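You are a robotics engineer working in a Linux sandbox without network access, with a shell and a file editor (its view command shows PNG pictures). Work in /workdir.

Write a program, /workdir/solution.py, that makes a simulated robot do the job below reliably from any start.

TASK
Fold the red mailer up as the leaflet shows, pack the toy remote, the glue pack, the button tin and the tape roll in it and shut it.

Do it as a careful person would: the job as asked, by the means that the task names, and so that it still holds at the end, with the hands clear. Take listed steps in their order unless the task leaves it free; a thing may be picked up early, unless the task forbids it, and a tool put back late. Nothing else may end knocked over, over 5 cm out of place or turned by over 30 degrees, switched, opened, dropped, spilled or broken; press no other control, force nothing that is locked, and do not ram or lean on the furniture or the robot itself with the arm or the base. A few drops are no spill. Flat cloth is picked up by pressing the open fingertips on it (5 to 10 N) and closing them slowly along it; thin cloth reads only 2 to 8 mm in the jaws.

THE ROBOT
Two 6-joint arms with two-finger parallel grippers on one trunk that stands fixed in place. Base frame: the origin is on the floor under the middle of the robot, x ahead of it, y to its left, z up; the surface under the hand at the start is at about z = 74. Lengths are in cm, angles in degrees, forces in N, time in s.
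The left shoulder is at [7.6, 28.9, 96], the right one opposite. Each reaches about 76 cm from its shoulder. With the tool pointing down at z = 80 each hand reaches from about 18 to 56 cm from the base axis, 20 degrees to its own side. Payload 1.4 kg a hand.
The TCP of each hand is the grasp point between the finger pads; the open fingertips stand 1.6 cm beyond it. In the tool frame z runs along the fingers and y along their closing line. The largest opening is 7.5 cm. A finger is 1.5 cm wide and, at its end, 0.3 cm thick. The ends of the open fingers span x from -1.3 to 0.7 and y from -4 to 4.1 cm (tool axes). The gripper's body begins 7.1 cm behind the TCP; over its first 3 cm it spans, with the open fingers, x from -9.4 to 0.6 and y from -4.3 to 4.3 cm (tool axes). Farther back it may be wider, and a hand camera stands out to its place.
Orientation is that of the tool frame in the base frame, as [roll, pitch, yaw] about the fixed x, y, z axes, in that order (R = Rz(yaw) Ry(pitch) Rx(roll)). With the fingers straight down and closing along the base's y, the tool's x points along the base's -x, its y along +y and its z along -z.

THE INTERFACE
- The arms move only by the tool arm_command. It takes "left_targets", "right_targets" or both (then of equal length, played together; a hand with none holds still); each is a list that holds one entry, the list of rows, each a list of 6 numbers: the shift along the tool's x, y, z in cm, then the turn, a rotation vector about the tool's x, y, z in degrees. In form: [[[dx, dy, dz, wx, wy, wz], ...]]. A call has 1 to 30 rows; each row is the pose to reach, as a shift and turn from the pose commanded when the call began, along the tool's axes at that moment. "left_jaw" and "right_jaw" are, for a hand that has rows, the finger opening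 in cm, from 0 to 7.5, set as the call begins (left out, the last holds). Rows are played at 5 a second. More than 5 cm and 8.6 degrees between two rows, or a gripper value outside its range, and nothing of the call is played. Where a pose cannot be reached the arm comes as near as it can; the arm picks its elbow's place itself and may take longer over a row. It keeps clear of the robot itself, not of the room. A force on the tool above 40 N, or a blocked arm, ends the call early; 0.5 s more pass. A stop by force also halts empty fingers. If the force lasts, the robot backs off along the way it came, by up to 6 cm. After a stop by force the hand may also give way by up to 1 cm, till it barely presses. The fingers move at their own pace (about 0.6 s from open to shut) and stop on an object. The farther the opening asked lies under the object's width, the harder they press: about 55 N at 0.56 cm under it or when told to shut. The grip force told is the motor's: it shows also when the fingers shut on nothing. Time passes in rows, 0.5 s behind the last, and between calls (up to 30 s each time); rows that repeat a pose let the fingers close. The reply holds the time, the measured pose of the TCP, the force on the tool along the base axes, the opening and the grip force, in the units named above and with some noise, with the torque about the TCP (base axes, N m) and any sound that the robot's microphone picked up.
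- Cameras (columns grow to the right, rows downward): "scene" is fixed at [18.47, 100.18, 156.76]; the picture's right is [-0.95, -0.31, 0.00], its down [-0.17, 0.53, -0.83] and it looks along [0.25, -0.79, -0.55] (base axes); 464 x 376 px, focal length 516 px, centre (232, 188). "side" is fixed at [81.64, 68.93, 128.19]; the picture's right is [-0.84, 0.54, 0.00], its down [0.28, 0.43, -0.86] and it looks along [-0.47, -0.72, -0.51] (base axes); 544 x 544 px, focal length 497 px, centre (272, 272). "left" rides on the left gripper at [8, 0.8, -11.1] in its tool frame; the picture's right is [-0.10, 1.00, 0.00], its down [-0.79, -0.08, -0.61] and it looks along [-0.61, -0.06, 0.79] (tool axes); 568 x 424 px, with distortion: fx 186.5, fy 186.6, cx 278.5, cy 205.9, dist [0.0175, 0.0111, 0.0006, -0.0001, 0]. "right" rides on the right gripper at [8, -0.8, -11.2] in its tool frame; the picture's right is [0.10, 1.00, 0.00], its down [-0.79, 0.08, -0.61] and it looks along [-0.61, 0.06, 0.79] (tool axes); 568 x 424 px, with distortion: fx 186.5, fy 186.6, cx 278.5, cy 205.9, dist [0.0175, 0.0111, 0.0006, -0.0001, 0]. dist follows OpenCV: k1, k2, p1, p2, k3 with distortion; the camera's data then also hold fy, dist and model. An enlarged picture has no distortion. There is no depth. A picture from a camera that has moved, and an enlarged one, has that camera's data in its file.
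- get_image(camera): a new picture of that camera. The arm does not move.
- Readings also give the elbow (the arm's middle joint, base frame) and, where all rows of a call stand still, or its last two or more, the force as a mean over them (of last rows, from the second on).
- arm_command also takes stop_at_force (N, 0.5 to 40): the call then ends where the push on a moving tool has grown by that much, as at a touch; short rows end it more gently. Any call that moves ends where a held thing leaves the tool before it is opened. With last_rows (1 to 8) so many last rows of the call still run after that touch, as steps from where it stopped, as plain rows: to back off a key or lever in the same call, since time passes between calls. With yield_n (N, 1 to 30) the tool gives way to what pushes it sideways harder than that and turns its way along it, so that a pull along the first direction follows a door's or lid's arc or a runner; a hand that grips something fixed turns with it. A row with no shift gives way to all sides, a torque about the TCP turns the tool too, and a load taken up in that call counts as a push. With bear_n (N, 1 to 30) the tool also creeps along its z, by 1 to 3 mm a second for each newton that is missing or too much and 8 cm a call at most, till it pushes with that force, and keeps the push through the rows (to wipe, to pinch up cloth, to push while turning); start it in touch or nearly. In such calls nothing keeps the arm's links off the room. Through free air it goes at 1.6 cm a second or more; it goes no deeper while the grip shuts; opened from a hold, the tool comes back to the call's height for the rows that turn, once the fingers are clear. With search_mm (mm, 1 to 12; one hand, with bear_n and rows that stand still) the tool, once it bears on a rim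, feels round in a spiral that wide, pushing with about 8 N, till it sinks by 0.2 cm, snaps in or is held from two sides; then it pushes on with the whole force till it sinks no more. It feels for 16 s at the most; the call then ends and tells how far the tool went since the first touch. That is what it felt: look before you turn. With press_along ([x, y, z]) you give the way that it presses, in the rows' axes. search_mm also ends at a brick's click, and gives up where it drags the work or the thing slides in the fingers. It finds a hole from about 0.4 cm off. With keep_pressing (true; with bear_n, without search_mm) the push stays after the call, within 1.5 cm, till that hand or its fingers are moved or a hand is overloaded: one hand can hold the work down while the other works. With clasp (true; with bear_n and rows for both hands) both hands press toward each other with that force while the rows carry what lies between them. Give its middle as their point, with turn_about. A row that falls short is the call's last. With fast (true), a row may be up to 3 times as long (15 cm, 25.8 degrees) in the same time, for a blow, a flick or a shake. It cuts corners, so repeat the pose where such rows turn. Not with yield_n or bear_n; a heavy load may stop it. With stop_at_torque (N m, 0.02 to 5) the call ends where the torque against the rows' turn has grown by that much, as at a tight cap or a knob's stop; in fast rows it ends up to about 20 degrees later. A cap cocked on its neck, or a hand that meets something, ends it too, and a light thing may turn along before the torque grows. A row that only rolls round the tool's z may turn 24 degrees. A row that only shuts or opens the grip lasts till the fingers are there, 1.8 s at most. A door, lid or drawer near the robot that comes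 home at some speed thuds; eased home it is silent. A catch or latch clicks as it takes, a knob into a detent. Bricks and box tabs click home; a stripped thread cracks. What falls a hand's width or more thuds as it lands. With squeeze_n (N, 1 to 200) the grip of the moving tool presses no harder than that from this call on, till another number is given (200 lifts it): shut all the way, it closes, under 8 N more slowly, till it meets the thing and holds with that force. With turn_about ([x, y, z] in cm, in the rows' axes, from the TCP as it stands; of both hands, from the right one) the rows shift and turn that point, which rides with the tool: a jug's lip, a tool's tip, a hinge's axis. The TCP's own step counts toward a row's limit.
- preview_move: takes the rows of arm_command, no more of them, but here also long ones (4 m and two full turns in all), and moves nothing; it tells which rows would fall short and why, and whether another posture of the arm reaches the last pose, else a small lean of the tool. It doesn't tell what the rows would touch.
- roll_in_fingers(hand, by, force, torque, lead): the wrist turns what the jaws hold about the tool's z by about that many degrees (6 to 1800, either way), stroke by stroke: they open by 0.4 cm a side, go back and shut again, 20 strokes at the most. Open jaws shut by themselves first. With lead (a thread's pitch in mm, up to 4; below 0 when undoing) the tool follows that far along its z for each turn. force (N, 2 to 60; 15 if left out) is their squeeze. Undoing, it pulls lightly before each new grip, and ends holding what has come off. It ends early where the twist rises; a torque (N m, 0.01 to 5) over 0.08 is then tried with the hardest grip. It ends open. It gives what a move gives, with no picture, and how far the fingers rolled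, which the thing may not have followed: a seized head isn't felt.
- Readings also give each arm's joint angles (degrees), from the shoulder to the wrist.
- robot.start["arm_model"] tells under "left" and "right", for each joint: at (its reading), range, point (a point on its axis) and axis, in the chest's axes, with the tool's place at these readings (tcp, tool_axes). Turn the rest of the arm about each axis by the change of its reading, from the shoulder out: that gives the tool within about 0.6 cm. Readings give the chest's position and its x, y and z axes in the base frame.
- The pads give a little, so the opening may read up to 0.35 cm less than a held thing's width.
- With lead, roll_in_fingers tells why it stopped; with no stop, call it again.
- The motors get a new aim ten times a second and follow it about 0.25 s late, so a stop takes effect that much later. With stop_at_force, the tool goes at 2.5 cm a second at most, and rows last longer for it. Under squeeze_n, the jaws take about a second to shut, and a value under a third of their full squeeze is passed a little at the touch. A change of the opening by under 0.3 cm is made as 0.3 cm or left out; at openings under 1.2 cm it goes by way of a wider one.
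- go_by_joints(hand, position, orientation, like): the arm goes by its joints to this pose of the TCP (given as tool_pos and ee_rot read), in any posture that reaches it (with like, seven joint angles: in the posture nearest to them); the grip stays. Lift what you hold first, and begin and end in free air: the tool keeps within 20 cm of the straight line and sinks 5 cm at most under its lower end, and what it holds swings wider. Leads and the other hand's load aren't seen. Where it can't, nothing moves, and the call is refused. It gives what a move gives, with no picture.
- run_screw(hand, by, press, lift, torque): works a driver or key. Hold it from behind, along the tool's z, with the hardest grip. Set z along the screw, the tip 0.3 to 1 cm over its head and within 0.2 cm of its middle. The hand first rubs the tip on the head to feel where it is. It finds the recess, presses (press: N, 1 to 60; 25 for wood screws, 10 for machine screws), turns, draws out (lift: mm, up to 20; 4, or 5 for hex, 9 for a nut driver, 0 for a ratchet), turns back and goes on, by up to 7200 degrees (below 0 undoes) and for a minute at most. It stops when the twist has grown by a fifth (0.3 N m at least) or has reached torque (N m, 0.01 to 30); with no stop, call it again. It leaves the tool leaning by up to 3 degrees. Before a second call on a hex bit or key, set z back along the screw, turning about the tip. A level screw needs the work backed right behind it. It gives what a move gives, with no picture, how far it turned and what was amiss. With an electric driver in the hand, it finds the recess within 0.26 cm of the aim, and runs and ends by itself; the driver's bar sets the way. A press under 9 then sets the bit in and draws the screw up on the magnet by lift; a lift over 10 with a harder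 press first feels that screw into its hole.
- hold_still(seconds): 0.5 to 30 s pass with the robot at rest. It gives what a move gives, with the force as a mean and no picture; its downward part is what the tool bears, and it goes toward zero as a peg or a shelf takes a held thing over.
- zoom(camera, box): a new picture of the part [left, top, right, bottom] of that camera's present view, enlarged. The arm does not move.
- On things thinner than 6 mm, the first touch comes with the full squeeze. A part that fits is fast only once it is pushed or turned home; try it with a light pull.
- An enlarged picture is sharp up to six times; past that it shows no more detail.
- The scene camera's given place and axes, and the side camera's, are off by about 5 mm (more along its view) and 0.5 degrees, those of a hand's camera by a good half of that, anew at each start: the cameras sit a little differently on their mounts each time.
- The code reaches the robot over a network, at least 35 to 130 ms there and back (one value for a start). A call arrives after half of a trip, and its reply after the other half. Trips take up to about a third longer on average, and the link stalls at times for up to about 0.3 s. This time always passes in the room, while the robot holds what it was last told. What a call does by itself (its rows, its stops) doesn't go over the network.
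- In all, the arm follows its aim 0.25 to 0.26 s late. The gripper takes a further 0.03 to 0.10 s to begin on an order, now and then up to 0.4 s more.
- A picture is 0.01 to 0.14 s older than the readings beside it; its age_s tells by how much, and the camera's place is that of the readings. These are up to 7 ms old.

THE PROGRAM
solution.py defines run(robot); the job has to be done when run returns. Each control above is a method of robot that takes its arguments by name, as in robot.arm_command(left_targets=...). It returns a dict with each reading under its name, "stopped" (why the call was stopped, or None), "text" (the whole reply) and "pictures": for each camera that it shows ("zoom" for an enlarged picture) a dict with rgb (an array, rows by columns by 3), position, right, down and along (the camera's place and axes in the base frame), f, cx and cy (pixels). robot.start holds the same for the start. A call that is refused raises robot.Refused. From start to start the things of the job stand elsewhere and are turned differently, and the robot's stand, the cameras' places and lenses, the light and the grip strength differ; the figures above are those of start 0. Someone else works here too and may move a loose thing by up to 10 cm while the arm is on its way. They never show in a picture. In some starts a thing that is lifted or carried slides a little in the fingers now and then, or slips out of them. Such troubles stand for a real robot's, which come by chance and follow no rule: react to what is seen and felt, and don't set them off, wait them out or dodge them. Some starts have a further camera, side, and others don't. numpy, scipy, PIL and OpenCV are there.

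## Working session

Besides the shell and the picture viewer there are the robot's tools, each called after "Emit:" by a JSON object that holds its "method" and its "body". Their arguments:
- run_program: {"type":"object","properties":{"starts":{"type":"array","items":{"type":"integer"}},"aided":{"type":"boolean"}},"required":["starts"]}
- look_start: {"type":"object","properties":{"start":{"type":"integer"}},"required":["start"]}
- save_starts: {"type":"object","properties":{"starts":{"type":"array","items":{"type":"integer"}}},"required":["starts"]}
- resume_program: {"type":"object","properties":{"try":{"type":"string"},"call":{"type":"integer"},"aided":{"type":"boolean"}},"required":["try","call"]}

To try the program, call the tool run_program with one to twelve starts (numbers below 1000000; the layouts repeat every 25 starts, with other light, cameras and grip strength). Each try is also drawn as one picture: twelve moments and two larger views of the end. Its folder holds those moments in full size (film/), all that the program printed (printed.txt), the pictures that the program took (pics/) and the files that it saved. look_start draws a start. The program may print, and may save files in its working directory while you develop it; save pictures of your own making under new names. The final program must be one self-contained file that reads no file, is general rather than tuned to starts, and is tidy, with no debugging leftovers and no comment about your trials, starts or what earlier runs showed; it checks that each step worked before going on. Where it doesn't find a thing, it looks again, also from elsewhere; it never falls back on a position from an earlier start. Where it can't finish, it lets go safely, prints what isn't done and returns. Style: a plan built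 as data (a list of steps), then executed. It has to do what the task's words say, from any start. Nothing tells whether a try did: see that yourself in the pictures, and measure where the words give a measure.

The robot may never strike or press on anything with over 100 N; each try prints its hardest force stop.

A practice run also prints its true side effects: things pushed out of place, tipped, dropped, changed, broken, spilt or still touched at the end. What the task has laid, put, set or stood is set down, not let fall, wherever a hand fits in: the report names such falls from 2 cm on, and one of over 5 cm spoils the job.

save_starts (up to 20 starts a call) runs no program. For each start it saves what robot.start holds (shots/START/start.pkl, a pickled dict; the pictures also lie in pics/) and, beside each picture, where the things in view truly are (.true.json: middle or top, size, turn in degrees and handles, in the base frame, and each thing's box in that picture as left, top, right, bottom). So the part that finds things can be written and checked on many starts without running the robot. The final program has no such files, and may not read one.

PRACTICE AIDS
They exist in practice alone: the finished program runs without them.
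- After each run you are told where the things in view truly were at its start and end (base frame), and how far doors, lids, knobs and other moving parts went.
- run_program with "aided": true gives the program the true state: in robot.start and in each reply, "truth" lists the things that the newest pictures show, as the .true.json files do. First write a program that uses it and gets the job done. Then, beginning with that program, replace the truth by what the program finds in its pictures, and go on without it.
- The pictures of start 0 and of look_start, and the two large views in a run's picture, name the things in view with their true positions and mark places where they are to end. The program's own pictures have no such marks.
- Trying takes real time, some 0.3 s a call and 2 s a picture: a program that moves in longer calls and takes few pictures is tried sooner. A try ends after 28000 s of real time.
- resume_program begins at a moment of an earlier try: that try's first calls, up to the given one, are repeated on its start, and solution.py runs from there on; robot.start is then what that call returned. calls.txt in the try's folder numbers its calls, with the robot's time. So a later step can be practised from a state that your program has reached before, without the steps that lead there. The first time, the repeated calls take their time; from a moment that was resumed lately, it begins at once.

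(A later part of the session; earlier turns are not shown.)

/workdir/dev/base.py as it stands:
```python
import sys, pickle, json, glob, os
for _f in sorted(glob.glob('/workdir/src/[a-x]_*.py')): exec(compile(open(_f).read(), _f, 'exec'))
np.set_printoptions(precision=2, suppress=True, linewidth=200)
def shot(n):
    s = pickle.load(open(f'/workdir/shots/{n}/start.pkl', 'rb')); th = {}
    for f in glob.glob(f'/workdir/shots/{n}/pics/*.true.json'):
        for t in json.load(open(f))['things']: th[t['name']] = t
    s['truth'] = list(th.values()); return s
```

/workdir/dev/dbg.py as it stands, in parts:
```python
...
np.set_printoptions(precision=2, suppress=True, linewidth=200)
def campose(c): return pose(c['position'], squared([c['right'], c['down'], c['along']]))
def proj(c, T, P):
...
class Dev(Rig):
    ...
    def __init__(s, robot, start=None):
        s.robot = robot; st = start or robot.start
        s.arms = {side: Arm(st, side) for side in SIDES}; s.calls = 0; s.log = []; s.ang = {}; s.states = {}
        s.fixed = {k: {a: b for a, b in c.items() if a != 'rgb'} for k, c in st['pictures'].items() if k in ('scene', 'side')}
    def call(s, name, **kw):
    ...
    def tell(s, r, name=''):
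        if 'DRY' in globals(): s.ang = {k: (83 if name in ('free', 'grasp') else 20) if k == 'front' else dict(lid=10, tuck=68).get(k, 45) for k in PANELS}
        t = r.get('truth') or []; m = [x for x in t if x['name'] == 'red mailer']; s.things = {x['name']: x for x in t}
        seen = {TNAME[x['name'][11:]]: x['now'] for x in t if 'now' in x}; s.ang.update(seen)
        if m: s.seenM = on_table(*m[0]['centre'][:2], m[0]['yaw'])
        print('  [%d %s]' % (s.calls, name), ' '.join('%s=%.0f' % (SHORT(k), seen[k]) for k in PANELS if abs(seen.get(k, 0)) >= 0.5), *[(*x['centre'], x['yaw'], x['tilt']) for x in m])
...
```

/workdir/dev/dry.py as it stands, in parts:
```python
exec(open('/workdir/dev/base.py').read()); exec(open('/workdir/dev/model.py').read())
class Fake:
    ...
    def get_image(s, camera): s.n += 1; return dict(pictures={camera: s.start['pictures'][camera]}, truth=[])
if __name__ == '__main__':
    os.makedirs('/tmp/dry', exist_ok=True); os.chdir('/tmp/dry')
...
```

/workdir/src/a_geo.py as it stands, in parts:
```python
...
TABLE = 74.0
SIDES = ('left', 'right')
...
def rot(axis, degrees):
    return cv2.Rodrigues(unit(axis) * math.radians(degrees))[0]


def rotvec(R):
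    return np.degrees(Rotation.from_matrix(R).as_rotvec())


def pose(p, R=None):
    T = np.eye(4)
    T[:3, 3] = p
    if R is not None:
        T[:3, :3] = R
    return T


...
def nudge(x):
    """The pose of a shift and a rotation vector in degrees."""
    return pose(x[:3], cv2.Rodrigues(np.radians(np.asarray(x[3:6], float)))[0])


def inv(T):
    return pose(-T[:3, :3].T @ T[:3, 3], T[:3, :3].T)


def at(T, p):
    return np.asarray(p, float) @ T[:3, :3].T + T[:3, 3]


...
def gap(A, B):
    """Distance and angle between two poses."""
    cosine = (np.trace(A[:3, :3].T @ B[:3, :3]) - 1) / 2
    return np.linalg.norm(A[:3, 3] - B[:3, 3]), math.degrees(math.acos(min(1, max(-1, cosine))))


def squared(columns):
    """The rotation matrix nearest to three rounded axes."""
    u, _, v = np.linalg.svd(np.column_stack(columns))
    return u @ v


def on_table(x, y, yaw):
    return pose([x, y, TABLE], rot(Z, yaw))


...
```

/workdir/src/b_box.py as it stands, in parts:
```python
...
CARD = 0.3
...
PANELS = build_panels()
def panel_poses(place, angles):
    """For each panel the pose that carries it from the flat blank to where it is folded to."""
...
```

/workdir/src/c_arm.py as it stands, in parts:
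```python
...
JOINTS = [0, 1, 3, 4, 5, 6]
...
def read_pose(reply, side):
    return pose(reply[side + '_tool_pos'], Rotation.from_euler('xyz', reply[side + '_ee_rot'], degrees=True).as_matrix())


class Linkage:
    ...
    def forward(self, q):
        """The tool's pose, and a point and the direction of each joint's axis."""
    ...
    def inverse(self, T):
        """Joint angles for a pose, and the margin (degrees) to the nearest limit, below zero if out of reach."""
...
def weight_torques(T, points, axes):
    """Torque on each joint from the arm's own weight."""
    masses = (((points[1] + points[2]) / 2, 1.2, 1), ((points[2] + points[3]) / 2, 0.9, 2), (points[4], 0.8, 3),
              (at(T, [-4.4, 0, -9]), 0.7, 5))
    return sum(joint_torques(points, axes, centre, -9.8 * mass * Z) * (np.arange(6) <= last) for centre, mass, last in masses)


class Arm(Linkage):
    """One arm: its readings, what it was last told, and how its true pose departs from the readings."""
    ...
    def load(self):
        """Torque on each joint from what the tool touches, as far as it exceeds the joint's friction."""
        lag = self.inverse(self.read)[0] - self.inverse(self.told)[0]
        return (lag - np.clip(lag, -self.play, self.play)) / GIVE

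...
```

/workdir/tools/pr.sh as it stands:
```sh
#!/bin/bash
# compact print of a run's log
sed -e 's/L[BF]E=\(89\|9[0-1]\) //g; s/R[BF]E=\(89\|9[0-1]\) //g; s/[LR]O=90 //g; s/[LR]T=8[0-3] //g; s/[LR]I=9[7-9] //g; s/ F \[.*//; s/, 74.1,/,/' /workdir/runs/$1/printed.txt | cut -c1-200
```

View /tmp/a.png

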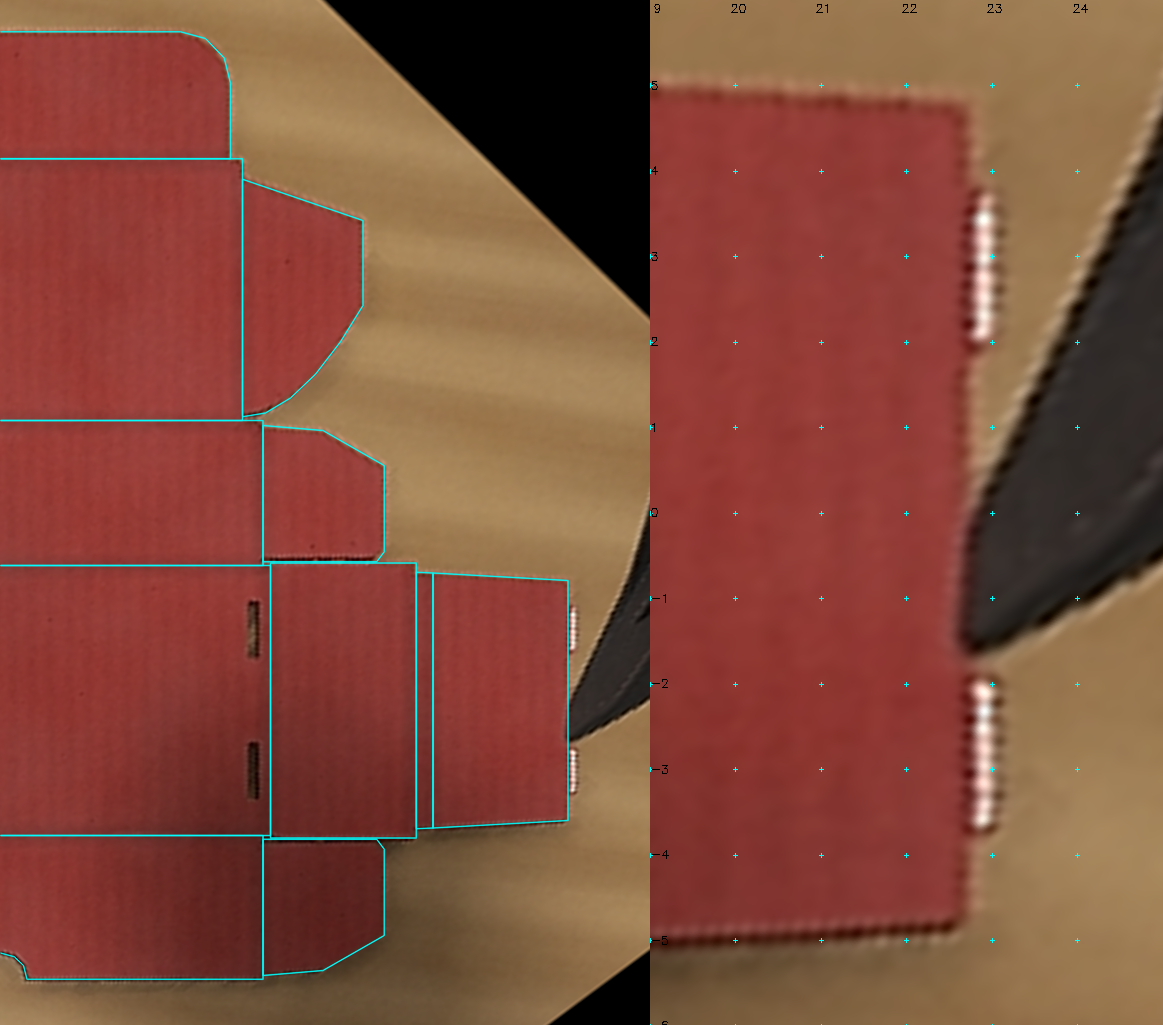

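```bash
cd /workdir; cat > src/d_eye.py <<'EOF'

# ---------------------------------------------------------------- seeing the mailer

def trace_rim(step=0.6):
    """Points along the outlines of all panels, the panel of each, and whether it lies clear of the corners."""
    points, owners, straight = [], [], []
    for owner, (_, _, _, outline) in enumerate(PANELS.values()):
        for a, b in zip(outline, np.roll(outline, -1, 0)):
            count = max(1, round(np.linalg.norm(b - a) / step))
            points += [a + (b - a) * i / count for i in range(count)]
            owners += [owner] * count
            straight += [i > 0 for i in range(count)]
    return np.array(points), np.array(owners), np.array(straight)


RIM, OWNER, STRAIGHT = trace_rim()
PANEL_STARTS = np.flatnonzero(np.diff(OWNER)) + 1


def rim_points(place, angles, eye):
    """The outline points of a mailer, on those faces of its panels that are turned to the eye."""
    T = np.array(list(panel_poses(place, angles).values()))[OWNER]
    lift = CARD * (((eye - T[:, :3, 3]) * T[:, :3, 2]).sum(1) > 0)
    return T[:, :3, 3] + T[:, :3, 0] * RIM[:, :1] + T[:, :3, 1] * RIM[:, 1:] + T[:, :3, 2] * lift[:, None]


def camera_pose(picture):
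    return pose(picture['position'], squared([picture['right'], picture['down'], picture['along']]))


def sample(image, pixels, outside=0):
    """Values of an image at an array of pixel positions with two or three axes."""
    grid = np.clip(pixels - 0.5, -9, 9999).astype(np.float32).reshape(len(pixels), -1, 2)
    values = cv2.remap(image, grid[..., 0], grid[..., 1], cv2.INTER_LINEAR, borderValue=outside)
    return values.reshape(pixels.shape[:-1] + image.shape[2:])


class View:
    """A picture freed of its distortion, the place of its camera, and where it shows red card."""

    def __init__(self, camera, picture, place):
        self.camera, self.place, rgb = camera, place, picture['rgb']
        self.focal, self.centre = np.array([picture['f'], picture.get('fy', picture['f'])]), np.array([picture['cx'], picture['cy']])
        if np.any(picture.get('dist', 0)):
            lens = np.eye(3)
            lens[[0, 1], [0, 1]], lens[:2, 2] = self.focal, self.centre - 0.5
            rgb = cv2.undistort(rgb, lens, np.asarray(picture['dist'], float))
        self.colour = cv2.GaussianBlur(rgb.astype(np.float32), (0, 0), 0.7)
        red, green, blue = self.colour.transpose(2, 0, 1)
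        self.redness = red - 2 * green + blue
        self.card = np.clip((np.minimum(self.redness, 1.3 * (red - blue)) / (red + 15) - 0.17) / 0.2, 0, 1)
        brightest = self.colour.max(2)
        bright = brightest / np.percentile(brightest, 80) + (brightest - self.colour.min(2)) / (brightest + 15)
        self.clear = np.clip((bright - 0.62) / 0.2, 0, 1).astype(np.float32) * (1 - self.card)   # neither card nor the dark robot
        self.evidence = cv2.resize(self.card - self.clear, None, fx=0.5, fy=0.5, interpolation=cv2.INTER_AREA)

    def project(self, points, place=None):
        """Pixel positions of points, and the size (cm) of a pixel there."""
        seen = at(inv(self.place if place is None else place), points)
        depth = np.maximum(seen[..., 2], 1)
        return self.centre + self.focal * seen[..., :2] / depth[..., None], depth / self.focal[0]

    def on_plane(self, pixels, height):
        """The points of a level plane that these pixels show."""
        rays = np.insert((np.asarray(pixels) - self.centre) / self.focal, 2, 1, -1) @ self.place[:3, :3].T
        return self.place[:3, 3] + rays * (height - self.place[2, 3]) / np.minimum(rays[..., 2:], -0.02)

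    def silhouette(self, pixels, scale=1):
        mask = np.zeros((self.card if scale == 1 else self.evidence).shape, np.uint8)
        for outline in np.split(np.round((pixels * scale - 0.5) * 8).astype(np.int32), PANEL_STARTS):
            cv2.fillPoly(mask, [outline], 1, shift=3)
        return mask

    def overlap(self, points, place=None):
        """The area (cm2) of red card that a mailer would cover in the picture, less that of other things."""
        pixels, sizes = self.project(points, place)
        return cv2.sumElems(self.evidence * self.silhouette(pixels, 0.5))[0] * 4 * self.project(points.mean(0))[1] ** 2

    def edges(self, points, place, reach):
        """The outline points on the silhouette that have an edge of card within reach (cm); also how many could have one."""
        pixels, sizes = self.project(points, place)
        along = np.roll(pixels, -1, 0) - np.roll(pixels, 1, 0)
        along[PANEL_STARTS - 1], along[-1] = (pixels - np.roll(pixels, 1, 0))[PANEL_STARTS - 1], pixels[-1] - pixels[-2]
        normals = along[:, ::-1] * (1, -1) / (np.linalg.norm(along, axis=1)[:, None] + 1e-9)
        mask = self.silhouette(pixels).astype(np.float32)
        outward = sample(mask, pixels - 3 * normals, np.nan) - sample(mask, pixels + 3 * normals, np.nan)
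        index = np.flatnonzero(STRAIGHT & (abs(outward) > 0.9) & (sizes * self.focal[0] > 4))
        if not len(index):
            return index, np.zeros((0, 2)), np.zeros((0, 2)), index
        pixels, normals = pixels[index], normals[index] * np.sign(outward[index, None])
        span = math.ceil(np.clip(reach / np.median(sizes[index]), 2, 25))
        offsets = np.arange(-span - 3, span + 3.1, 0.5)
        line = pixels[:, None] + offsets[:, None] * normals[:, None]
        redness, card, clear = (sample(image, line) for image in (self.redness, self.card, self.clear))
        fall = redness[:, 4:-8] - redness[:, 8:-4]
        score = fall * (card[:, :-12] > 0.6) * (clear[:, 12:] > 0.5) * np.exp(-0.5 * (offsets[6:-6] / span) ** 2)
        rows, best = np.arange(len(index)), np.clip(score.argmax(1), 1, score.shape[1] - 2)
        before, peak, after = (fall[rows, best + k] for k in (-1, 0, 1))
        offset = offsets[best + 6] + 0.25 * np.clip((before - after) / np.minimum(before - 2 * peak + after, -1e-3), -2, 2)
        found = score[rows, best] > 6
        unhidden = np.minimum(*(card + clear)[:, [2 * span, 2 * span + 12]].T) > 0.5
        return index[found], (pixels + offset[:, None] * normals)[found], normals[found], index[found | unhidden]

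    def misfit(self, points, place, match):
        """How far (cm) the outline lies from the edges that were found for it."""
        index, targets, normals, _ = match
        pixels, sizes = self.project(points[index], place)
        return ((pixels - targets) * normals).sum(1) * sizes


def climb(score, x, steps, rounds=4):
    """Pattern search for the highest score, halving the steps in each round."""
    x, best = np.array(x, float), score(x)
    for moves in np.diag(steps) / 2.0 ** np.arange(rounds)[:, None, None]:
        for _ in range(12):
            before = best
            for move in moves[moves.any(1)]:
                for trial in (x + move, x - move):
                    value = score(trial)
                    if value > best:
                        x, best = trial, value
                        break
            if best == before:
                break
    return x, best


def settle(views, scene, x, spread, reaches=(0.9, 0.5, 0.3)):
    """Fits x to the edges in the views; scene(x) gives for each view the outline points and the camera's place.

    Returns x, the edges' information about it, and the share of the unhidden outline that lies on an edge."""
    guess = np.array(x, float)
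    for reach in reaches:
        matches = [view.edges(*seen, reach) for view, seen in zip(views, scene(x))]

        def misfits(x):
            return np.concatenate([view.misfit(*seen, match) for view, seen, match in zip(views, scene(x), matches)])

        fit = least_squares(lambda x: np.append(np.arcsinh(misfits(x) / (0.25 * reach)) / 2, (x - guess) / spread), x, max_nfev=6)
        x = fit.x
    slopes = fit.jac[:-len(x)]
    return x, slopes.T @ slopes, (abs(misfits(x)) < 0.25).sum() / (sum(len(match[3]) for match in matches) + 10)


def shifted(place, x):
    return place @ pose([x[0], x[1], 0], rot(Z, x[2]))


def fit_mailer(views, place, angles, free=(), rough=1.0, rounds=3):
    """Finds the mailer near a place, with the angles of the free panels; also tells how well the outline agrees."""
    def shape(x):
        return shifted(place, x), {**angles, **{name: angles.get(name, 0) + turn for name, turn in zip(free, x[3:])}}

    def scene(x):
        return [(rim_points(*shape(x), view.place[:3, 3]), None) for view in views]

    def score(x):
        points = rim_points(*shape(x), at(place, (0, 0, 99)))
        return sum(view.overlap(points) for view in views) - 0.01 * abs(x[3:]).sum()

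    x, _ = climb(score, np.zeros(3 + len(free)), [rough, rough, 3 * rough] + [12] * len(free), rounds)
    x, _, agreement = settle(views, scene, x, np.array([1, 1, 3] + [10] * len(free)))
    return *shape(x), agreement


def find_blank(views):
    """The rough place of the flat blank, wherever it lies on the table."""
    cell = 0.8
    xs, ys = np.arange(-15, 105, cell), np.arange(-75, 75, cell)
    ground = np.stack([*np.meshgrid(xs, ys, indexing='ij'), np.full((len(xs), len(ys)), TABLE + CARD)], -1)
    plan = sum(sample(view.card - view.clear, view.project(ground)[0]) for view in views)
    half, best = 40, (-np.inf,)
    for yaw in range(0, 360, 4):
        stencil = np.zeros((2 * half + 1, 2 * half + 1), np.float32)
        for outline in np.split(RIM @ rot(Z, yaw)[:2, :2].T, PANEL_STARTS):
            cv2.fillPoly(stencil, [np.round(outline[:, ::-1] / cell + half).astype(np.int32)], 1)
        scores = cv2.matchTemplate(plan, stencil, cv2.TM_CCORR)
        i, j = np.unravel_index(scores.argmax(), scores.shape)
        best = max(best, (scores[i, j], xs[i + half], ys[j + half], yaw))
    return on_table(*best[1:])


def sight(view, blank):
    """The place of a camera as the flat blank shows it, and the matrix that weighs departures from that place."""
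    points = rim_points(blank, {}, view.place[:3, 3])
    x, _ = climb(lambda x: view.overlap(points, view.place @ nudge(x)), np.zeros(6), [0, 0, 2, *[500 / view.focal[0]] * 2, 3])
    x, information, agreement = settle([view], lambda x: [(points, view.place @ nudge(x))], x, np.array([2, 2, 2, 3, 3, 3]), (1.4, 0.9, 0.5, 0.3))
    doubt = np.linalg.inv(information + 1e-6 * np.eye(6)) + np.diag([0.05, 0.05, 0.05, 0.15, 0.15, 0.15]) ** 2
    return view.place @ nudge(x), np.linalg.inv(np.linalg.cholesky(doubt)), agreement
EOF
cat > dev/t2.py <<'EOF'
exec(open('/workdir/dev/base.py').read()); import time
from PIL import Image
def truthM(t):
    th={x['name']:x for x in t}; m=th['red mailer']; return on_table(*m['centre'][:2],m['yaw'])
def overlay(v,M,ang,place=None,reach=0.3):
    place=v.place if place is None else place
    P=rim_points(M,ang,place[:3,3]); im=np.clip(v.colour,0,255).astype(np.uint8).copy(); idx,t,n,allv=v.edges(P,place,reach); px=v.project(P,place)[0]
    r=dict(zip(idx,v.misfit(P,place,(idx,t,n,allv))))
    for i in allv: cv2.circle(im,tuple(((px[i]-.5)*8).astype(int).tolist()),8,(0,255,0) if abs(r.get(i,9))<0.25 else (0,0,255),-1,cv2.LINE_AA,3)
    return im
def tile(ims,cols,scale=1,out='/tmp/a.png'):
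    ims=[cv2.resize(i,(int(568*scale),int(424*scale)),interpolation=cv2.INTER_AREA) for i in ims]
    while len(ims)%cols: ims.append(ims[0]*0)
    Image.fromarray(np.vstack([np.hstack(ims[i:i+cols]) for i in range(0,len(ims),cols)])).save(out)
if __name__=='__main__':
  for n in range(25):
    s=shot(n); t=time.time(); V=[View(k,s['pictures'][k],camera_pose(s['pictures'][k])) for k in ('scene','left','right')]
    M0=find_blank(V); t1=time.time(); M,_,ag=fit_mailer(V[:1],M0,{}); t2=time.time(); T=truthM(s['truth'])
    S=[sight(v,T) for v in V]
    print(n,'%.1f %.1f'%gap(M0,T),'| %.1f %.1f'%gap(M,T),'ag %.2f'%ag,'|',*['%.1f %.1f ag %.2f |'%(*gap(v.place,x[0]),x[2]) for v,x in zip(V,S)],'t %.1f %.1f %.1f'%(t1-t,t2-t1,time.time()-t2))
EOF
python3 dev/t2.py
```

```text
0 1.3 1.0 | 2.6 0.4 ag 0.49 | 1.4 1.1 ag 0.91 | 0.2 1.6 ag 0.95 | 0.3 1.8 ag 0.95 | t 0.2 0.0 0.1
1 0.9 0.0 | 1.2 0.1 ag 0.94 | 1.4 0.2 ag 0.95 | 1.4 3.7 ag 0.92 | 0.7 0.8 ag 0.95 | t 0.1 0.0 0.1
2 0.8 2.0 | 1.8 0.8 ag 0.69 | 2.3 1.0 ag 0.91 | 0.6 2.9 ag 0.95 | 0.6 2.5 ag 0.95 | t 0.1 0.0 0.1
3 0.6 0.0 | 0.5 0.6 ag 0.94 | 1.0 0.7 ag 0.95 | 0.3 2.6 ag 0.92 | 1.2 4.4 ag 0.95 | t 0.1 0.0 0.1
4 1.4 2.0 | 1.1 0.5 ag 0.94 | 1.5 0.6 ag 0.94 | 1.0 3.9 ag 0.88 | 0.5 1.4 ag 0.95 | t 0.1 0.0 0.1
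5 1.3 2.0 | 1.1 0.2 ag 0.81 | 0.2 0.6 ag 0.95 | 0.7 2.4 ag 0.95 | 0.8 3.3 ag 0.95 | t 0.1 0.0 0.1
6 0.7 1.0 | 0.7 0.3 ag 0.91 | 1.2 0.4 ag 0.93 | 0.8 3.6 ag 0.95 | 1.0 1.8 ag 0.95 | t 0.1 0.0 0.1
7 0.9 1.0 | 0.8 0.1 ag 0.94 | 0.8 0.2 ag 0.96 | 0.8 3.7 ag 0.91 | 0.3 2.3 ag 0.95 | t 0.1 0.0 0.1
8 1.3 0.0 | 1.6 0.1 ag 0.95 | 1.3 0.2 ag 0.95 | 0.3 1.6 ag 0.95 | 0.3 1.7 ag 0.95 | t 0.1 0.0 0.1
9 0.6 0.0 | 0.5 0.1 ag 0.93 | 1.0 0.7 ag 0.95 | 1.1 2.6 ag 0.94 | 0.5 3.4 ag 0.95 | t 0.1 0.0 0.1
10 0.7 1.0 | 1.6 1.2 ag 0.93 | 1.2 1.2 ag 0.95 | 0.5 3.0 ag 0.95 | 1.1 2.3 ag 0.89 | t 0.1 0.0 0.1
11 2.0 0.0 | 0.2 0.4 ag 0.88 | 0.7 0.6 ag 0.95 | 1.1 2.4 ag 0.90 | 1.5 3.3 ag 0.94 | t 0.1 0.0 0.1
12 0.7 0.0 | 0.3 0.8 ag 0.95 | 1.0 0.8 ag 0.95 | 1.4 5.0 ag 0.89 | 0.7 3.7 ag 0.95 | t 0.1 0.0 0.1
13 0.6 0.0 | 1.0 0.2 ag 0.59 | 2.1 0.5 ag 0.95 | 0.9 3.4 ag 0.95 | 1.6 4.4 ag 0.95 | t 0.1 0.0 0.1
14 1.6 1.0 | 1.3 0.4 ag 0.95 | 1.3 0.4 ag 0.96 | 0.8 4.7 ag 0.91 | 1.0 4.8 ag 0.94 | t 0.1 0.0 0.1
15 1.3 1.0 | 1.3 0.2 ag 0.58 | 1.4 0.6 ag 0.95 | 0.7 4.9 ag 0.95 | 0.2 1.7 ag 0.93 | t 0.1 0.0 0.1
16 0.8 1.0 | 0.5 0.5 ag 0.74 | 1.1 0.9 ag 0.95 | 1.3 2.6 ag 0.93 | 0.3 2.0 ag 0.95 | t 0.1 0.0 0.1
17 1.8 3.0 | 1.6 0.2 ag 0.82 | 1.4 1.3 ag 0.96 | 0.9 3.4 ag 0.92 | 1.2 3.3 ag 0.94 | t 0.1 0.0 0.1
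18 1.5 2.0 | 1.9 0.4 ag 0.94 | 1.2 0.5 ag 0.94 | 1.4 5.5 ag 0.91 | 0.4 0.9 ag 0.92 | t 0.1 0.0 0.1
19 2.9 3.0 | 0.9 0.1 ag 0.67 | 1.8 0.3 ag 0.95 | 1.0 4.3 ag 0.90 | 0.4 3.2 ag 0.90 | t 0.1 0.0 0.1
20 0.1 4.0 | 1.2 0.4 ag 0.96 | 1.8 0.5 ag 0.96 | 0.5 5.4 ag 0.95 | 0.6 3.2 ag 0.94 | t 0.1 0.0 0.1
21 1.6 1.0 | 1.7 0.3 ag 0.87 | 0.5 0.8 ag 0.96 | 0.4 2.3 ag 0.95 | 0.8 3.4 ag 0.93 | t 0.1 0.0 0.1
22 1.2 0.0 | 0.7 0.1 ag 0.93 | 0.9 0.3 ag 0.94 | 0.6 3.9 ag 0.94 | 0.5 0.7 ag 0.92 | t 0.1 0.0 0.1
23 0.8 2.0 | 0.9 0.3 ag 0.89 | 1.8 0.7 ag 0.96 | 0.3 2.0 ag 0.92 | 0.3 1.1 ag 0.95 | t 0.1 0.0 0.1
24 0.4 1.0 | 0.7 0.4 ag 0.95 | 0.8 0.5 ag 0.95 | 1.0 2.3 ag 0.91 | 0.6 3.5 ag 0.95 | t 0.1 0.0 0.1
```

```bash
cd /workdir; cat > dev/t3.py <<'EOF'
exec(open('/workdir/dev/t2.py').read().split("if __name__")[0])
d=pickle.load(open('runs/006_start9/cal.pkl','rb')); st=d['start']; M=truthM(st['truth'])
th={t['name']:t for t in st['truth']}; a=np.array(th['red mailer right inner wall']['centre'])-th['red mailer left inner wall']['centre']; M=on_table(*M[:2,3],np.degrees(np.arctan2(a[1],a[0])))
A={k:Arm(st,k) for k in SIDES}; C0={k:inv(read_pose(st,k))@camera_pose(st['pictures'][k]) for k in SIDES}; D=[]
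for L in d['log']:
    k=L['side']; p=L['r']['pictures'][k]; v=View(k,p,camera_pose(p)); C,W,ag=sight(v,M); q=np.array(L['ra'][k+'_joint angles'])[JOINTS]
    tool=v.place@inv(C0[k]); D.append(dict(k=k,q=q,rest=inv(A[k].forward(q)[0])@tool,C=C,W=W,ag=ag,tq=weight_torques(*A[k].forward(q)),lag=A[k].inverse(L['cmd'])[0]-q))
print(np.array([x['ag'] for x in D])); print(np.array([x['tq'] for x in D]).min(0),np.array([x['tq'] for x in D]).max(0))
pickle.dump((D,C0),open('/tmp/D.pkl','wb'))
def small(T): return np.r_[T[:3,3],rotvec(T[:3,:3])]
mid=pose([42,0,74])
for k in SIDES:
  for name,sp in (('off+flex+mount',(2,1,0,0,1,0)),('+base',(2,1,0,0,1,1)),('+backlash',(2,1,1,0,1,0)),('+dir',(2,1,0,1,1,0)),('all',(2,1,1,1,1,1))):
    S=np.concatenate([np.full(6,sp[0]),sp[1]*np.array([.01,.2,.2,1,2,1]),np.full(6,sp[2]*.5),np.full(6,sp[3]*.5),np.full(6,sp[4]*.3),sp[5]*np.array([.5,.5,.5,1,1,1])])
    DD=[o for o in D if o['k']==k and o['ag']>0.7]
    def raw(z):
        x=z*S; return [small(inv(o['C'])@mid@nudge(x[30:])@inv(mid)@A[k].forward(o['q']+x[:6]+x[6:12]*o['tq']+x[12:18]*np.tanh(o['tq']/0.03)+x[18:24]*np.sign(o['lag']))[0]@o['rest']@nudge(x[24:30])@C0[k]) for o in DD]
    def res(z): return np.r_[np.concatenate([o['W']@r for o,r in zip(DD,raw(z))]),z]
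    f=least_squares(res,np.zeros(36),loss='soft_l1',f_scale=2); print(k,name,len(DD),'cost %.0f'%f.cost,'rms',np.std(raw(f.x),0)); print('    ',*[r for r in (f.x*S).reshape(6,6) if r.any()])
EOF
python3 dev/t3.py
```

```text
[0.93 0.94 0.94 0.91 0.95 0.94 0.95 0.94 0.91 0.94 0.92 0.9  0.92 0.92 0.93 0.93 0.94 0.93 0.93 0.92 0.93 0.93 0.94 0.94 0.93 0.94 0.94 0.94 0.93 0.94 0.94 0.94 0.94 0.95 0.94 0.92 0.94 0.93 0.95
 0.93 0.93 0.93 0.92 0.94]
[ 0.    6.74  4.51 -0.21 -0.28 -0.  ] [ 0.   12.06  5.67  1.15  0.23  0.  ]
left off+flex+mount 22 cost 105 rms [0.13 0.1  0.11 0.26 0.25 0.18]
     [ 0.   -1.53  1.64 -1.87  0.43  2.11] [0.   0.07 0.02 0.55 1.09 0.  ] [ 0.09  0.01  0.25 -0.09  0.11 -0.04]
left +base 22 cost 54 rms [0.11 0.08 0.06 0.15 0.16 0.17]
     [-0.39 -0.77  1.09 -0.52 -0.24  2.08] [-0.    0.09 -0.06  0.7   1.95 -0.  ] [ 0.07  0.02  0.21 -0.09  0.23 -0.04] [ 0.46 -0.23  0.19  0.01 -1.67 -0.24]
left +backlash 22 cost 96 rms [0.13 0.1  0.11 0.22 0.23 0.19]
     [ 0.   -1.43  1.6  -1.97  0.49  2.1 ] [ 0.    0.07  0.01  0.45 -2.06  0.  ] [ 0.   -0.08  0.09  0.15  0.45  0.01] [ 0.11  0.01  0.26 -0.09  0.15 -0.04]
left +dir 22 cost 85 rms [0.1  0.1  0.1  0.24 0.21 0.17]
     [-0.1  -1.81  2.13 -1.93  0.45  2.09] [ 0.    0.1  -0.07  0.67 -0.01  0.  ] [-0.15 -0.1  -0.06  0.   -0.15 -0.08] [ 0.12  0.01  0.3  -0.09  0.15 -0.04]
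left all 22 cost 35 rms [0.1  0.08 0.04 0.12 0.11 0.12]
     [-0.47 -0.7   0.87 -0.64 -0.21  2.04] [ 0.    0.09 -0.05  0.65  0.07  0.  ] [ 0.   -0.04  0.05  0.03  0.12  0.02] [-0.12 -0.03 -0.01 -0.06 -0.13 -0.1 ] [ 0.1   0.03  0.26 -0.11  0.29 -0.04] [ 0.37 -0.17  0.21  0.08 -1.55 -0.2 ]
right off+flex+mount 22 cost 124 rms [0.12 0.13 0.14 0.28 0.23 0.23]
     [ 0.73 -0.49 -1.62 -0.53  1.4  -2.3 ] [-0.    0.03  0.35  0.59  0.64 -0.  ] [-0.29  0.03  0.37  0.14 -0.26 -0.04]
right +base 22 cost 57 rms [0.09 0.09 0.08 0.13 0.15 0.15]
     [ 0.26 -0.69  0.15  0.09  0.83 -2.76] [0.   0.09 0.04 0.72 1.05 0.  ] [-0.27 -0.    0.11 -0.05 -0.22 -0.05] [ 0.54  0.59  0.25  0.18 -1.4  -0.21]
right +backlash 22 cost 122 rms [0.12 0.13 0.14 0.28 0.23 0.22]
     [ 0.73 -0.45 -1.55 -0.61  1.43 -2.3 ] [-0.    0.03  0.35  0.49  0.02 -0.  ] [ 0.   -0.03 -0.09  0.16  0.1  -0.04] [-0.28  0.04  0.37  0.11 -0.25 -0.05]
right +dir 22 cost 104 rms [0.11 0.12 0.12 0.23 0.24 0.18]
     [ 0.7  -0.32 -2.01 -0.34  1.42 -2.31] [ 0.    0.02  0.39  0.48  0.36 -0.  ] [-0.11  0.05  0.09 -0.02 -0.19  0.04] [-0.27  0.02  0.37  0.13 -0.32 -0.04]
right all 22 cost 37 rms [0.08 0.08 0.06 0.09 0.12 0.11]
     [ 0.2  -0.37 -0.06  0.03  0.77 -2.73] [0.   0.08 0.04 0.52 0.76 0.  ] [ 0.   -0.02 -0.    0.17  0.04  0.01] [-0.13 -0.03  0.02 -0.03 -0.06 -0.04] [-0.24  0.    0.08 -0.04 -0.27 -0.05] [ 0.49  0.52  0.26  0.09 -1.39 -0.18]
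```

```bash
cd /workdir; cat > dev/t4.py <<'EOF'
exec(open('/workdir/dev/t2.py').read().split("if __name__")[0])
ims=[]; cell=0.36
xs,ys=np.arange(92,12,-cell),np.arange(56,-56,-cell); g=np.stack([*np.meshgrid(xs,ys,indexing='ij'),np.full((len(xs),len(ys)),74.)],-1)
for n in range(25):
    s=shot(n); V=[View(k,s['pictures'][k],camera_pose(s['pictures'][k])) for k in ('scene','left','right')]; T=truthM(s['truth'])
    for v in V: v.place=sight(v,T)[0]
    C=[sample(v.colour,v.project(g)[0]) for v in V]; W=[sample(v.card+v.clear,v.project(g)[0])[...,None]**2*w+1e-3 for v,w in zip(V,(3,1,1))]
    im=(sum(c*w for c,w in zip(C,W))/sum(W)).astype(np.uint8)
    for x in (20,30,40,60,70,80):
        y=int((92-x)/cell); cv2.line(im,(0,y),(len(ys),y),(0,255,255),1); cv2.putText(im,str(x),(0,y-2),0,0.35,(0,0,0),1)
    for u in (-23,0,23): cv2.line(im,(int((u+56)/cell),0),(int((u+56)/cell),250),(0,255,255),1)
    P=at(T,np.c_[RIM,0*RIM[:,0]]); cv2.putText(im,'%d  %.0f-%.0f'%(n,P[:,0].min(),P[:,0].max()),(190,16),0,0.55,(255,0,255),2); ims.append(im)
Image.fromarray(np.vstack([np.hstack(ims[i:i+5]) for i in range(0,25,5)])).save('/tmp/a.png')
EOF
python3 dev/t4.py
```

```text
(no output)
```

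View /tmp/a.png

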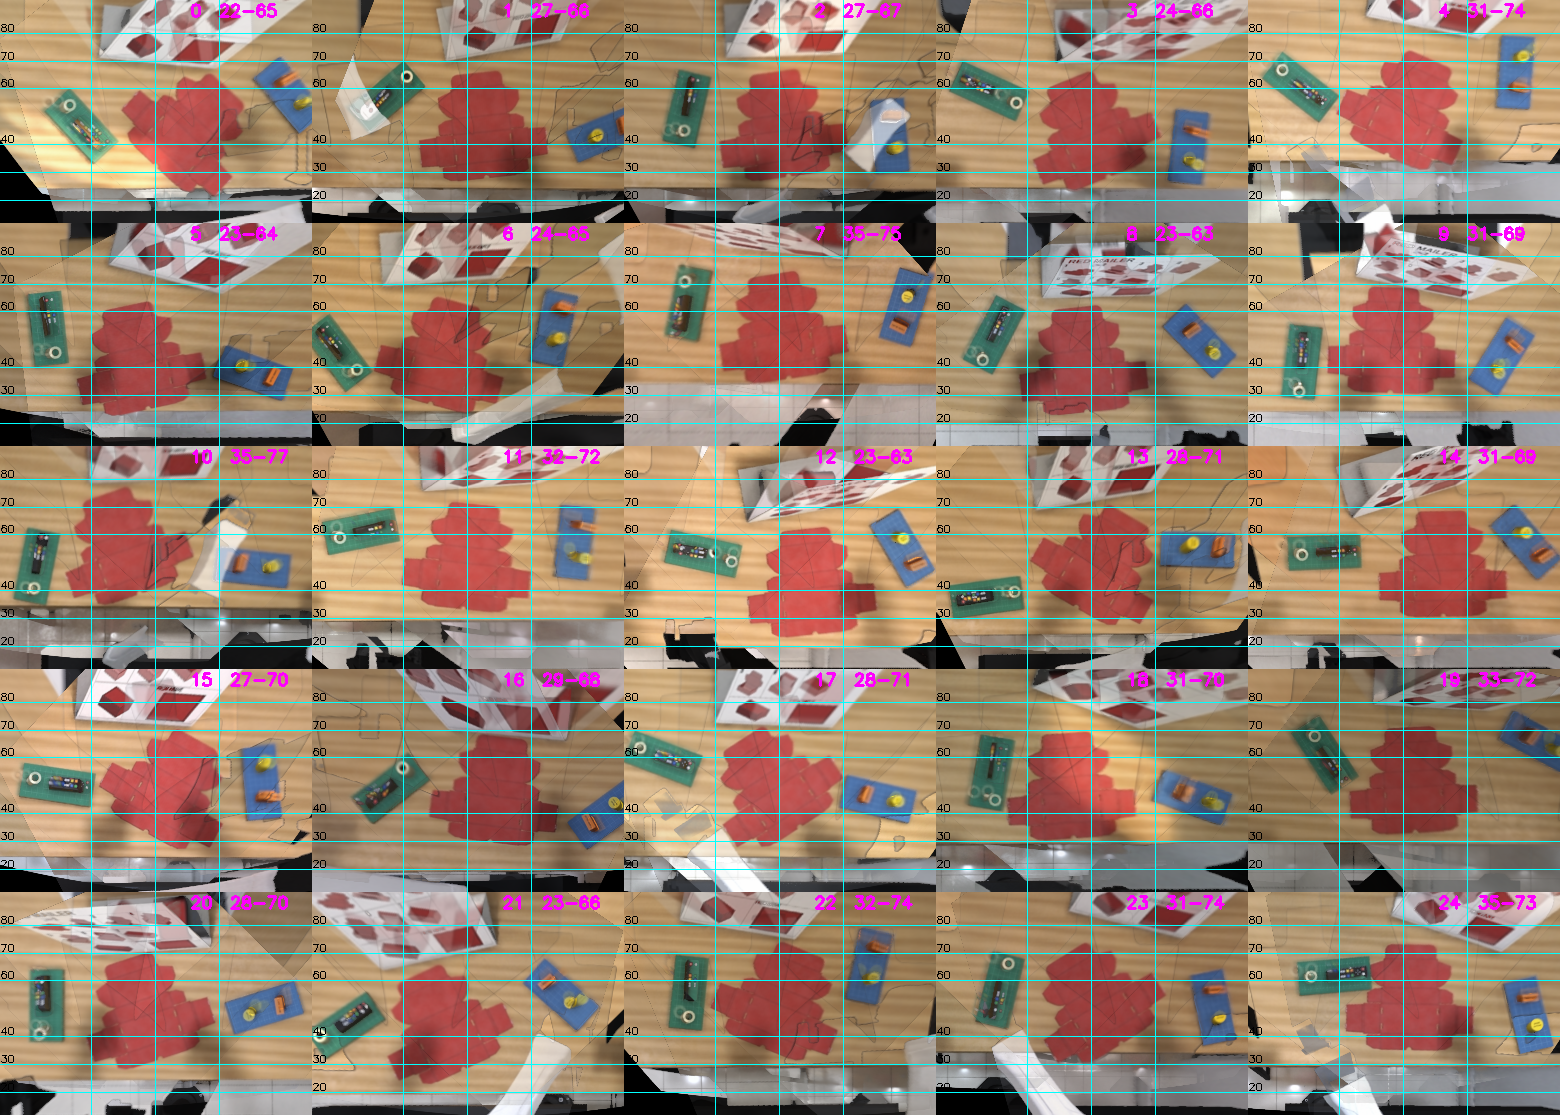

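```bash
cd /workdir; grep -h "!! call" runs/*/printed.txt | sed 's/!! call [0-9]* //' | sed 's/[0-9]\+\(\.[0-9]\+\)\?/N/g' | sort | uniq -c | sort -rn | head -20; grep -l "out of reach" runs/*/printed.txt; grep -h -A3 "out of reach" runs/06*/printed.txt runs/05*/printed.txt | cut -c1-330 | head -20; for r in 057 059; do sed -n '/^def run/,$p' runs/${r}_start9/solution.py; done
```

```text
     26   stops so far: N, the hardest at N N
     26   right hand out of reach, approached as far as the arm can: row N (row N: the arm would meet the other arm; short by N cm and N degrees)
      8   right hand out of reach, approached as far as the arm can: row N (row N: the arm would meet the robot's body; short by N cm and N degrees)
      5   stopped in row N (right hand): the held thing left the tool; the commanded pose is now the measured one
      3   the left forearm leant on something, up to N N
      3   heard: click, click
      2   stopped in row N (right hand): the force on the tool passed its limit at N N (the readings are from after the stop); the commanded pose is now the measured one
      2   stopped in row N (right hand): the arm was blocked; the commanded pose is now the measured one
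      2   left hand out of reach, approached as far as the arm can: row N (row N: joint N at its end (N is at the shoulder); short by N cm and N degrees)
      1   left hand out of reach, approached as far as the arm can: row N (row N: the arm would meet the robot's body; short by N cm and N degrees)
runs/004_start1/printed.txt
runs/007_start9/printed.txt
runs/010_start9/printed.txt
runs/011_start9/printed.txt
runs/013_start9/printed.txt
runs/014_start9/printed.txt
runs/015_start9/printed.txt
runs/021_start9/printed.txt
runs/025_start9/printed.txt
runs/026_start9/printed.txt
runs/034_start9/printed.txt
runs/035_start9/printed.txt
runs/037_start9/printed.txt
runs/038_start9/printed.txt
runs/041_start3/printed.txt
runs/041_start9/printed.txt
runs/049_start9/printed.txt
runs/058_start9/printed.txt
  !! call 217 right hand out of reach, approached as far as the arm can: row 14 (row 14: the arm would meet the robot's body; short by 2.9 cm and 5.0 degrees)
Traceback (most recent call last):
--
    if 'out of reach' in r['text']: raise SystemError('short row')
                                    ^^^^^^^^^^^^^^^^^^^^^^^^^^^^^^
SystemError: short row
def run(robot):
    G = resume(robot, '/workdir/runs/055_start9/state_right.pkl'); G.M = G.seenM
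    seat(G, 'right')
    hold_front(G, 'right', 84)
    G.move({'right': [WALL(G, 'right', 89, f=12, m=8)], 'left': [BACK(G, 'left', 88, 43)]})
    G.move({'left': [BACK(G, 'left', 88, 43)] * 2 + [BACK(G, 'left', 88, 43, out=6), H(G, 'left', (19, -2, 12), 0, 20, 25)]}, {'left': 3}); G.snap('rel', (-8, 0, 3), 30); G.sync(); G.mark('rel')
    close_side(G, 'left', lambda s: WALL(G, 'right', 89, f=12, m=8, su=s)); seat(G, 'left')
    drop_front(G, 'right', 89); G.move({k: park(G, k) for k in SIDES}); G.snap('tray', (0, 0, 6), 36); G.snap('tray', (0, 0, 6), 36, 'scene'); G.mark('tray')
def run(robot):
    G = resume(robot, '/workdir/runs/057_start9/state_tray.pkl'); G.M = G.seenM; G.shape = dict(TRAY)
    things = {x['name']: x for x in pickle.load(open('/workdir/shots/9/start.pkl', 'rb')).get('truth', [])} or {n: dict(centre=c, yaw=y) for n, c, y in (('toy remote', (46.3, 36.3, 75.7), -5), ('glue pack', (49.2, -38.2, 75.8), -130), ('button tin', (39.8, -32.4, 75.8), 0), ('tape roll', (33.4, 37.8, 75.7), 0))}
    for n in ('toy remote', 'glue pack', 'tape roll', 'button tin'):
        G.things = dict(things); pack(G, n)
    G.mark('packed')
    hold_front(G, 'right', 90); G.move({'right': [WALL(G, 'right', 89, f=14, m=8)]}); G.touch = ('front',); fold_wing(G, 'left'); G.sync()
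    hold_front(G, 'left', 90); drop_front(G, 'right', 89); G.move({'left': [WALL(G, 'left', 89, f=14, m=8)], 'right': [park(G, 'right')]}); fold_wing(G, 'right'); G.sync(); G.mark('wings')
    crease_tuck(G, 'right'); G.mark('tuck')
```

```bash
cd /workdir; for r in 051 054 055 060; do echo "--- $r"; sed -n '/^def run/,$p' runs/${r}_start9/solution.py | cut -c1-260; done; tools/pr.sh 051_start9 | grep -v " tip " | cut -c1-110 | head -70
```

```text
--- 051
def run(robot):
    G = resume(robot, '/workdir/runs/025_start9/state_drag.pkl')
    nip_ear(G, 'right'); raise_front(G, 'right'); need(G.ang['front'] > 6, 'flat'); G.mark('raised')
    r = take_front(G, 'right'); overbend(G, 'right', r); G.mark('front')
    front_ear(G, 'left'); back_ear(G, 'left'); G.mark('lears')
--- 054
def run(robot):
    G = resume(robot, '/workdir/runs/051_start9/state_lears.pkl'); G.M = G.seenM
    prelift(G, 'left'); hold_front(G, 'left', 90); drop_front(G, 'right', 90); G.move({'left': [WALL(G, 'left', 88, f=8)]}); G.snap('swap'); G.sync()
    front_ear(G, 'right'); back_ear(G, 'right'); prelift(G, 'right'); G.sync(); G.mark('ears')
    back_stage(G, 'right', 0, 46, -3); back_turn(G, 'right', 0, 46, -3); drop_front(G, 'left'); G.snap('half'); G.sync()
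    back_stage(G, 'left', 46, 88, 1); G.move({'left': [BACK(G, 'left', 46, 1, 8, 18)], 'right': [BACK(G, 'right', 46, 43)]})
    G.move({'right': [BACK(G, 'right', 46, 43)] * 2 + [BACK(G, 'right', 46, 43, out=5), H(G, 'right', (18, -2, 12), 0, 20, 20)]}, {'right': 3})
    back_turn(G, 'left', 46, 88, 1); G.mark('back')
    close_side(G, 'right', lambda s: BACK(G, 'left', 88, 43, 12, 32, s)); G.mark('right')
--- 055
def run(robot):
    G = resume(robot, '/workdir/runs/054_start9/state_back.pkl'); G.M = G.seenM
    close_side(G, 'right', lambda s: BACK(G, 'left', 88, 43, 12, 32, s)); G.mark('right')
--- 060
def run(robot):
    G = resume(robot, '/workdir/runs/059_start9/state_tuck.pkl'); G.M = G.seenM; G.shape.update(tuck=51)
    G.move({'right': [H(G, 'right', (14, 0, 22), 90, 30, 20)]}); drop_front(G, 'left', 89); G.move({'left': [park(G, 'left')]}); G.snap('ready'); G.sync(); G.mark('ready')
    close_lid(G, 'right'); G.mark('shut'); G.shape = None; G.move({'right': [park(G, 'right', 20)]}); G.wait(10); G.snap('end', size=30)
  [19 lift] RFE=31 (39.0, 2.5, -90.0, 0)
  [21 down] RFE=12 (39.0, 2.5, -90.0, 0)
  [24 under] RFE=21 (39.0, 2.5, -90.0, 0)
  [26 pinch] RFE=50 (39.0, 2.5, -90.0, 0)
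  [28 raised] front=34 RFE=66 (39.0, 2.5, -90.0, 0)
  [31 free] front=15 RFE=33 (39.0, 2.5, -90.0, 0)
== mark raised call 32
   overlap 1.14108605246581
  [35 under] front=15 RFE=33 (39.0, 2.5, -90.0, 0)
  [37 up] front=75 RFE=33 (39.0, 2.5, -90.0, 0)
  [39 down] front=38 RFE=33 (39.0, 2.5, -90.0, 0)
   overlap 2.55
  [41 under] front=34 RFE=33 (39.0, 2.5, -90.0, 0)
  [43 up] front=76 RFE=33 (39.0, 2.5, -90.0, 0)
  [45 grasp] front=59 RFE=33 (39.3, 2.6, -88.0, 0)
  [47 alone] front=58 RFE=33 (39.3, 2.6, -88.0, 0)
top 141
  [49 w90] front=88 RFE=33 (39.3, 2.6, -89.0, 0)
  [51 w125] front=124 LFE=-1 LT=1 RFE=2 RT=1 RI=1 (39.4, 2.6, -88.0, 0)
  [53 w141] front=139 LFE=-4 LT=1 RFE=-4 RT=1 RI=1 (39.4, 2.6, -88.0, 0)
  [56 back] front=87 LFE=-1 LT=1 RFE=3 RT=1 RI=1 (38.5, 2.3, 74.2, -90.0, 0)
  [58 open] front=83 LFE=-1 LT=1 RFE=3 RT=1 RI=1 (38.5, 2.3, 74.2, -90.0, 0)
  [62 hold] front=87 LFE=-1 LT=1 RFE=3 RT=1 RI=1 (38.9, 2.4, 74.2, -89.0, 0)
== mark front call 63
  [67 grasp] front=87 LFE=12 LBE=1 LT=1 RFE=3 RT=1 RI=1 (38.8, 2.4, 74.2, -89.0, 0)
  [70 folded] front=87 LFE=153 LBE=1 LT=1 RFE=3 RT=1 (38.9, 2.4, 74.2, -89.0, 0)
  [73 free] front=88 LFE=86 LT=1 RFE=3 RT=1 RI=1 (38.8, 2.4, 74.2, -89.0, 0)
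  [75 lifted] front=79 LFE=86 LBE=1 LT=1 LW=1 RFE=3 RT=1 (38.6, 2.1, 76.4, -89.0, 5)
  [77 under] front=80 LFE=86 LBE=4 LT=1 LW=1 RFE=3 RT=1 (38.5, 1.6, 76.1, -90.0, 4)
  [79 down] front=92 LFE=86 LBE=16 LO=1 LT=1 LW=1 RFE=3 RT=1 (38.5, 1.7, -90.0, 0)
  [81 folded] front=92 LFE=86 LBE=160 LO=1 LT=1 LW=1 RFE=3 (38.5, 1.7, -90.0, 0)
  [83 free] front=92 LFE=86 LBE=86 LO=1 LT=1 LW=1 RFE=3 RT=1 (38.5, 1.7, 74.2, -90.0, 0)
== mark lears call 84
```

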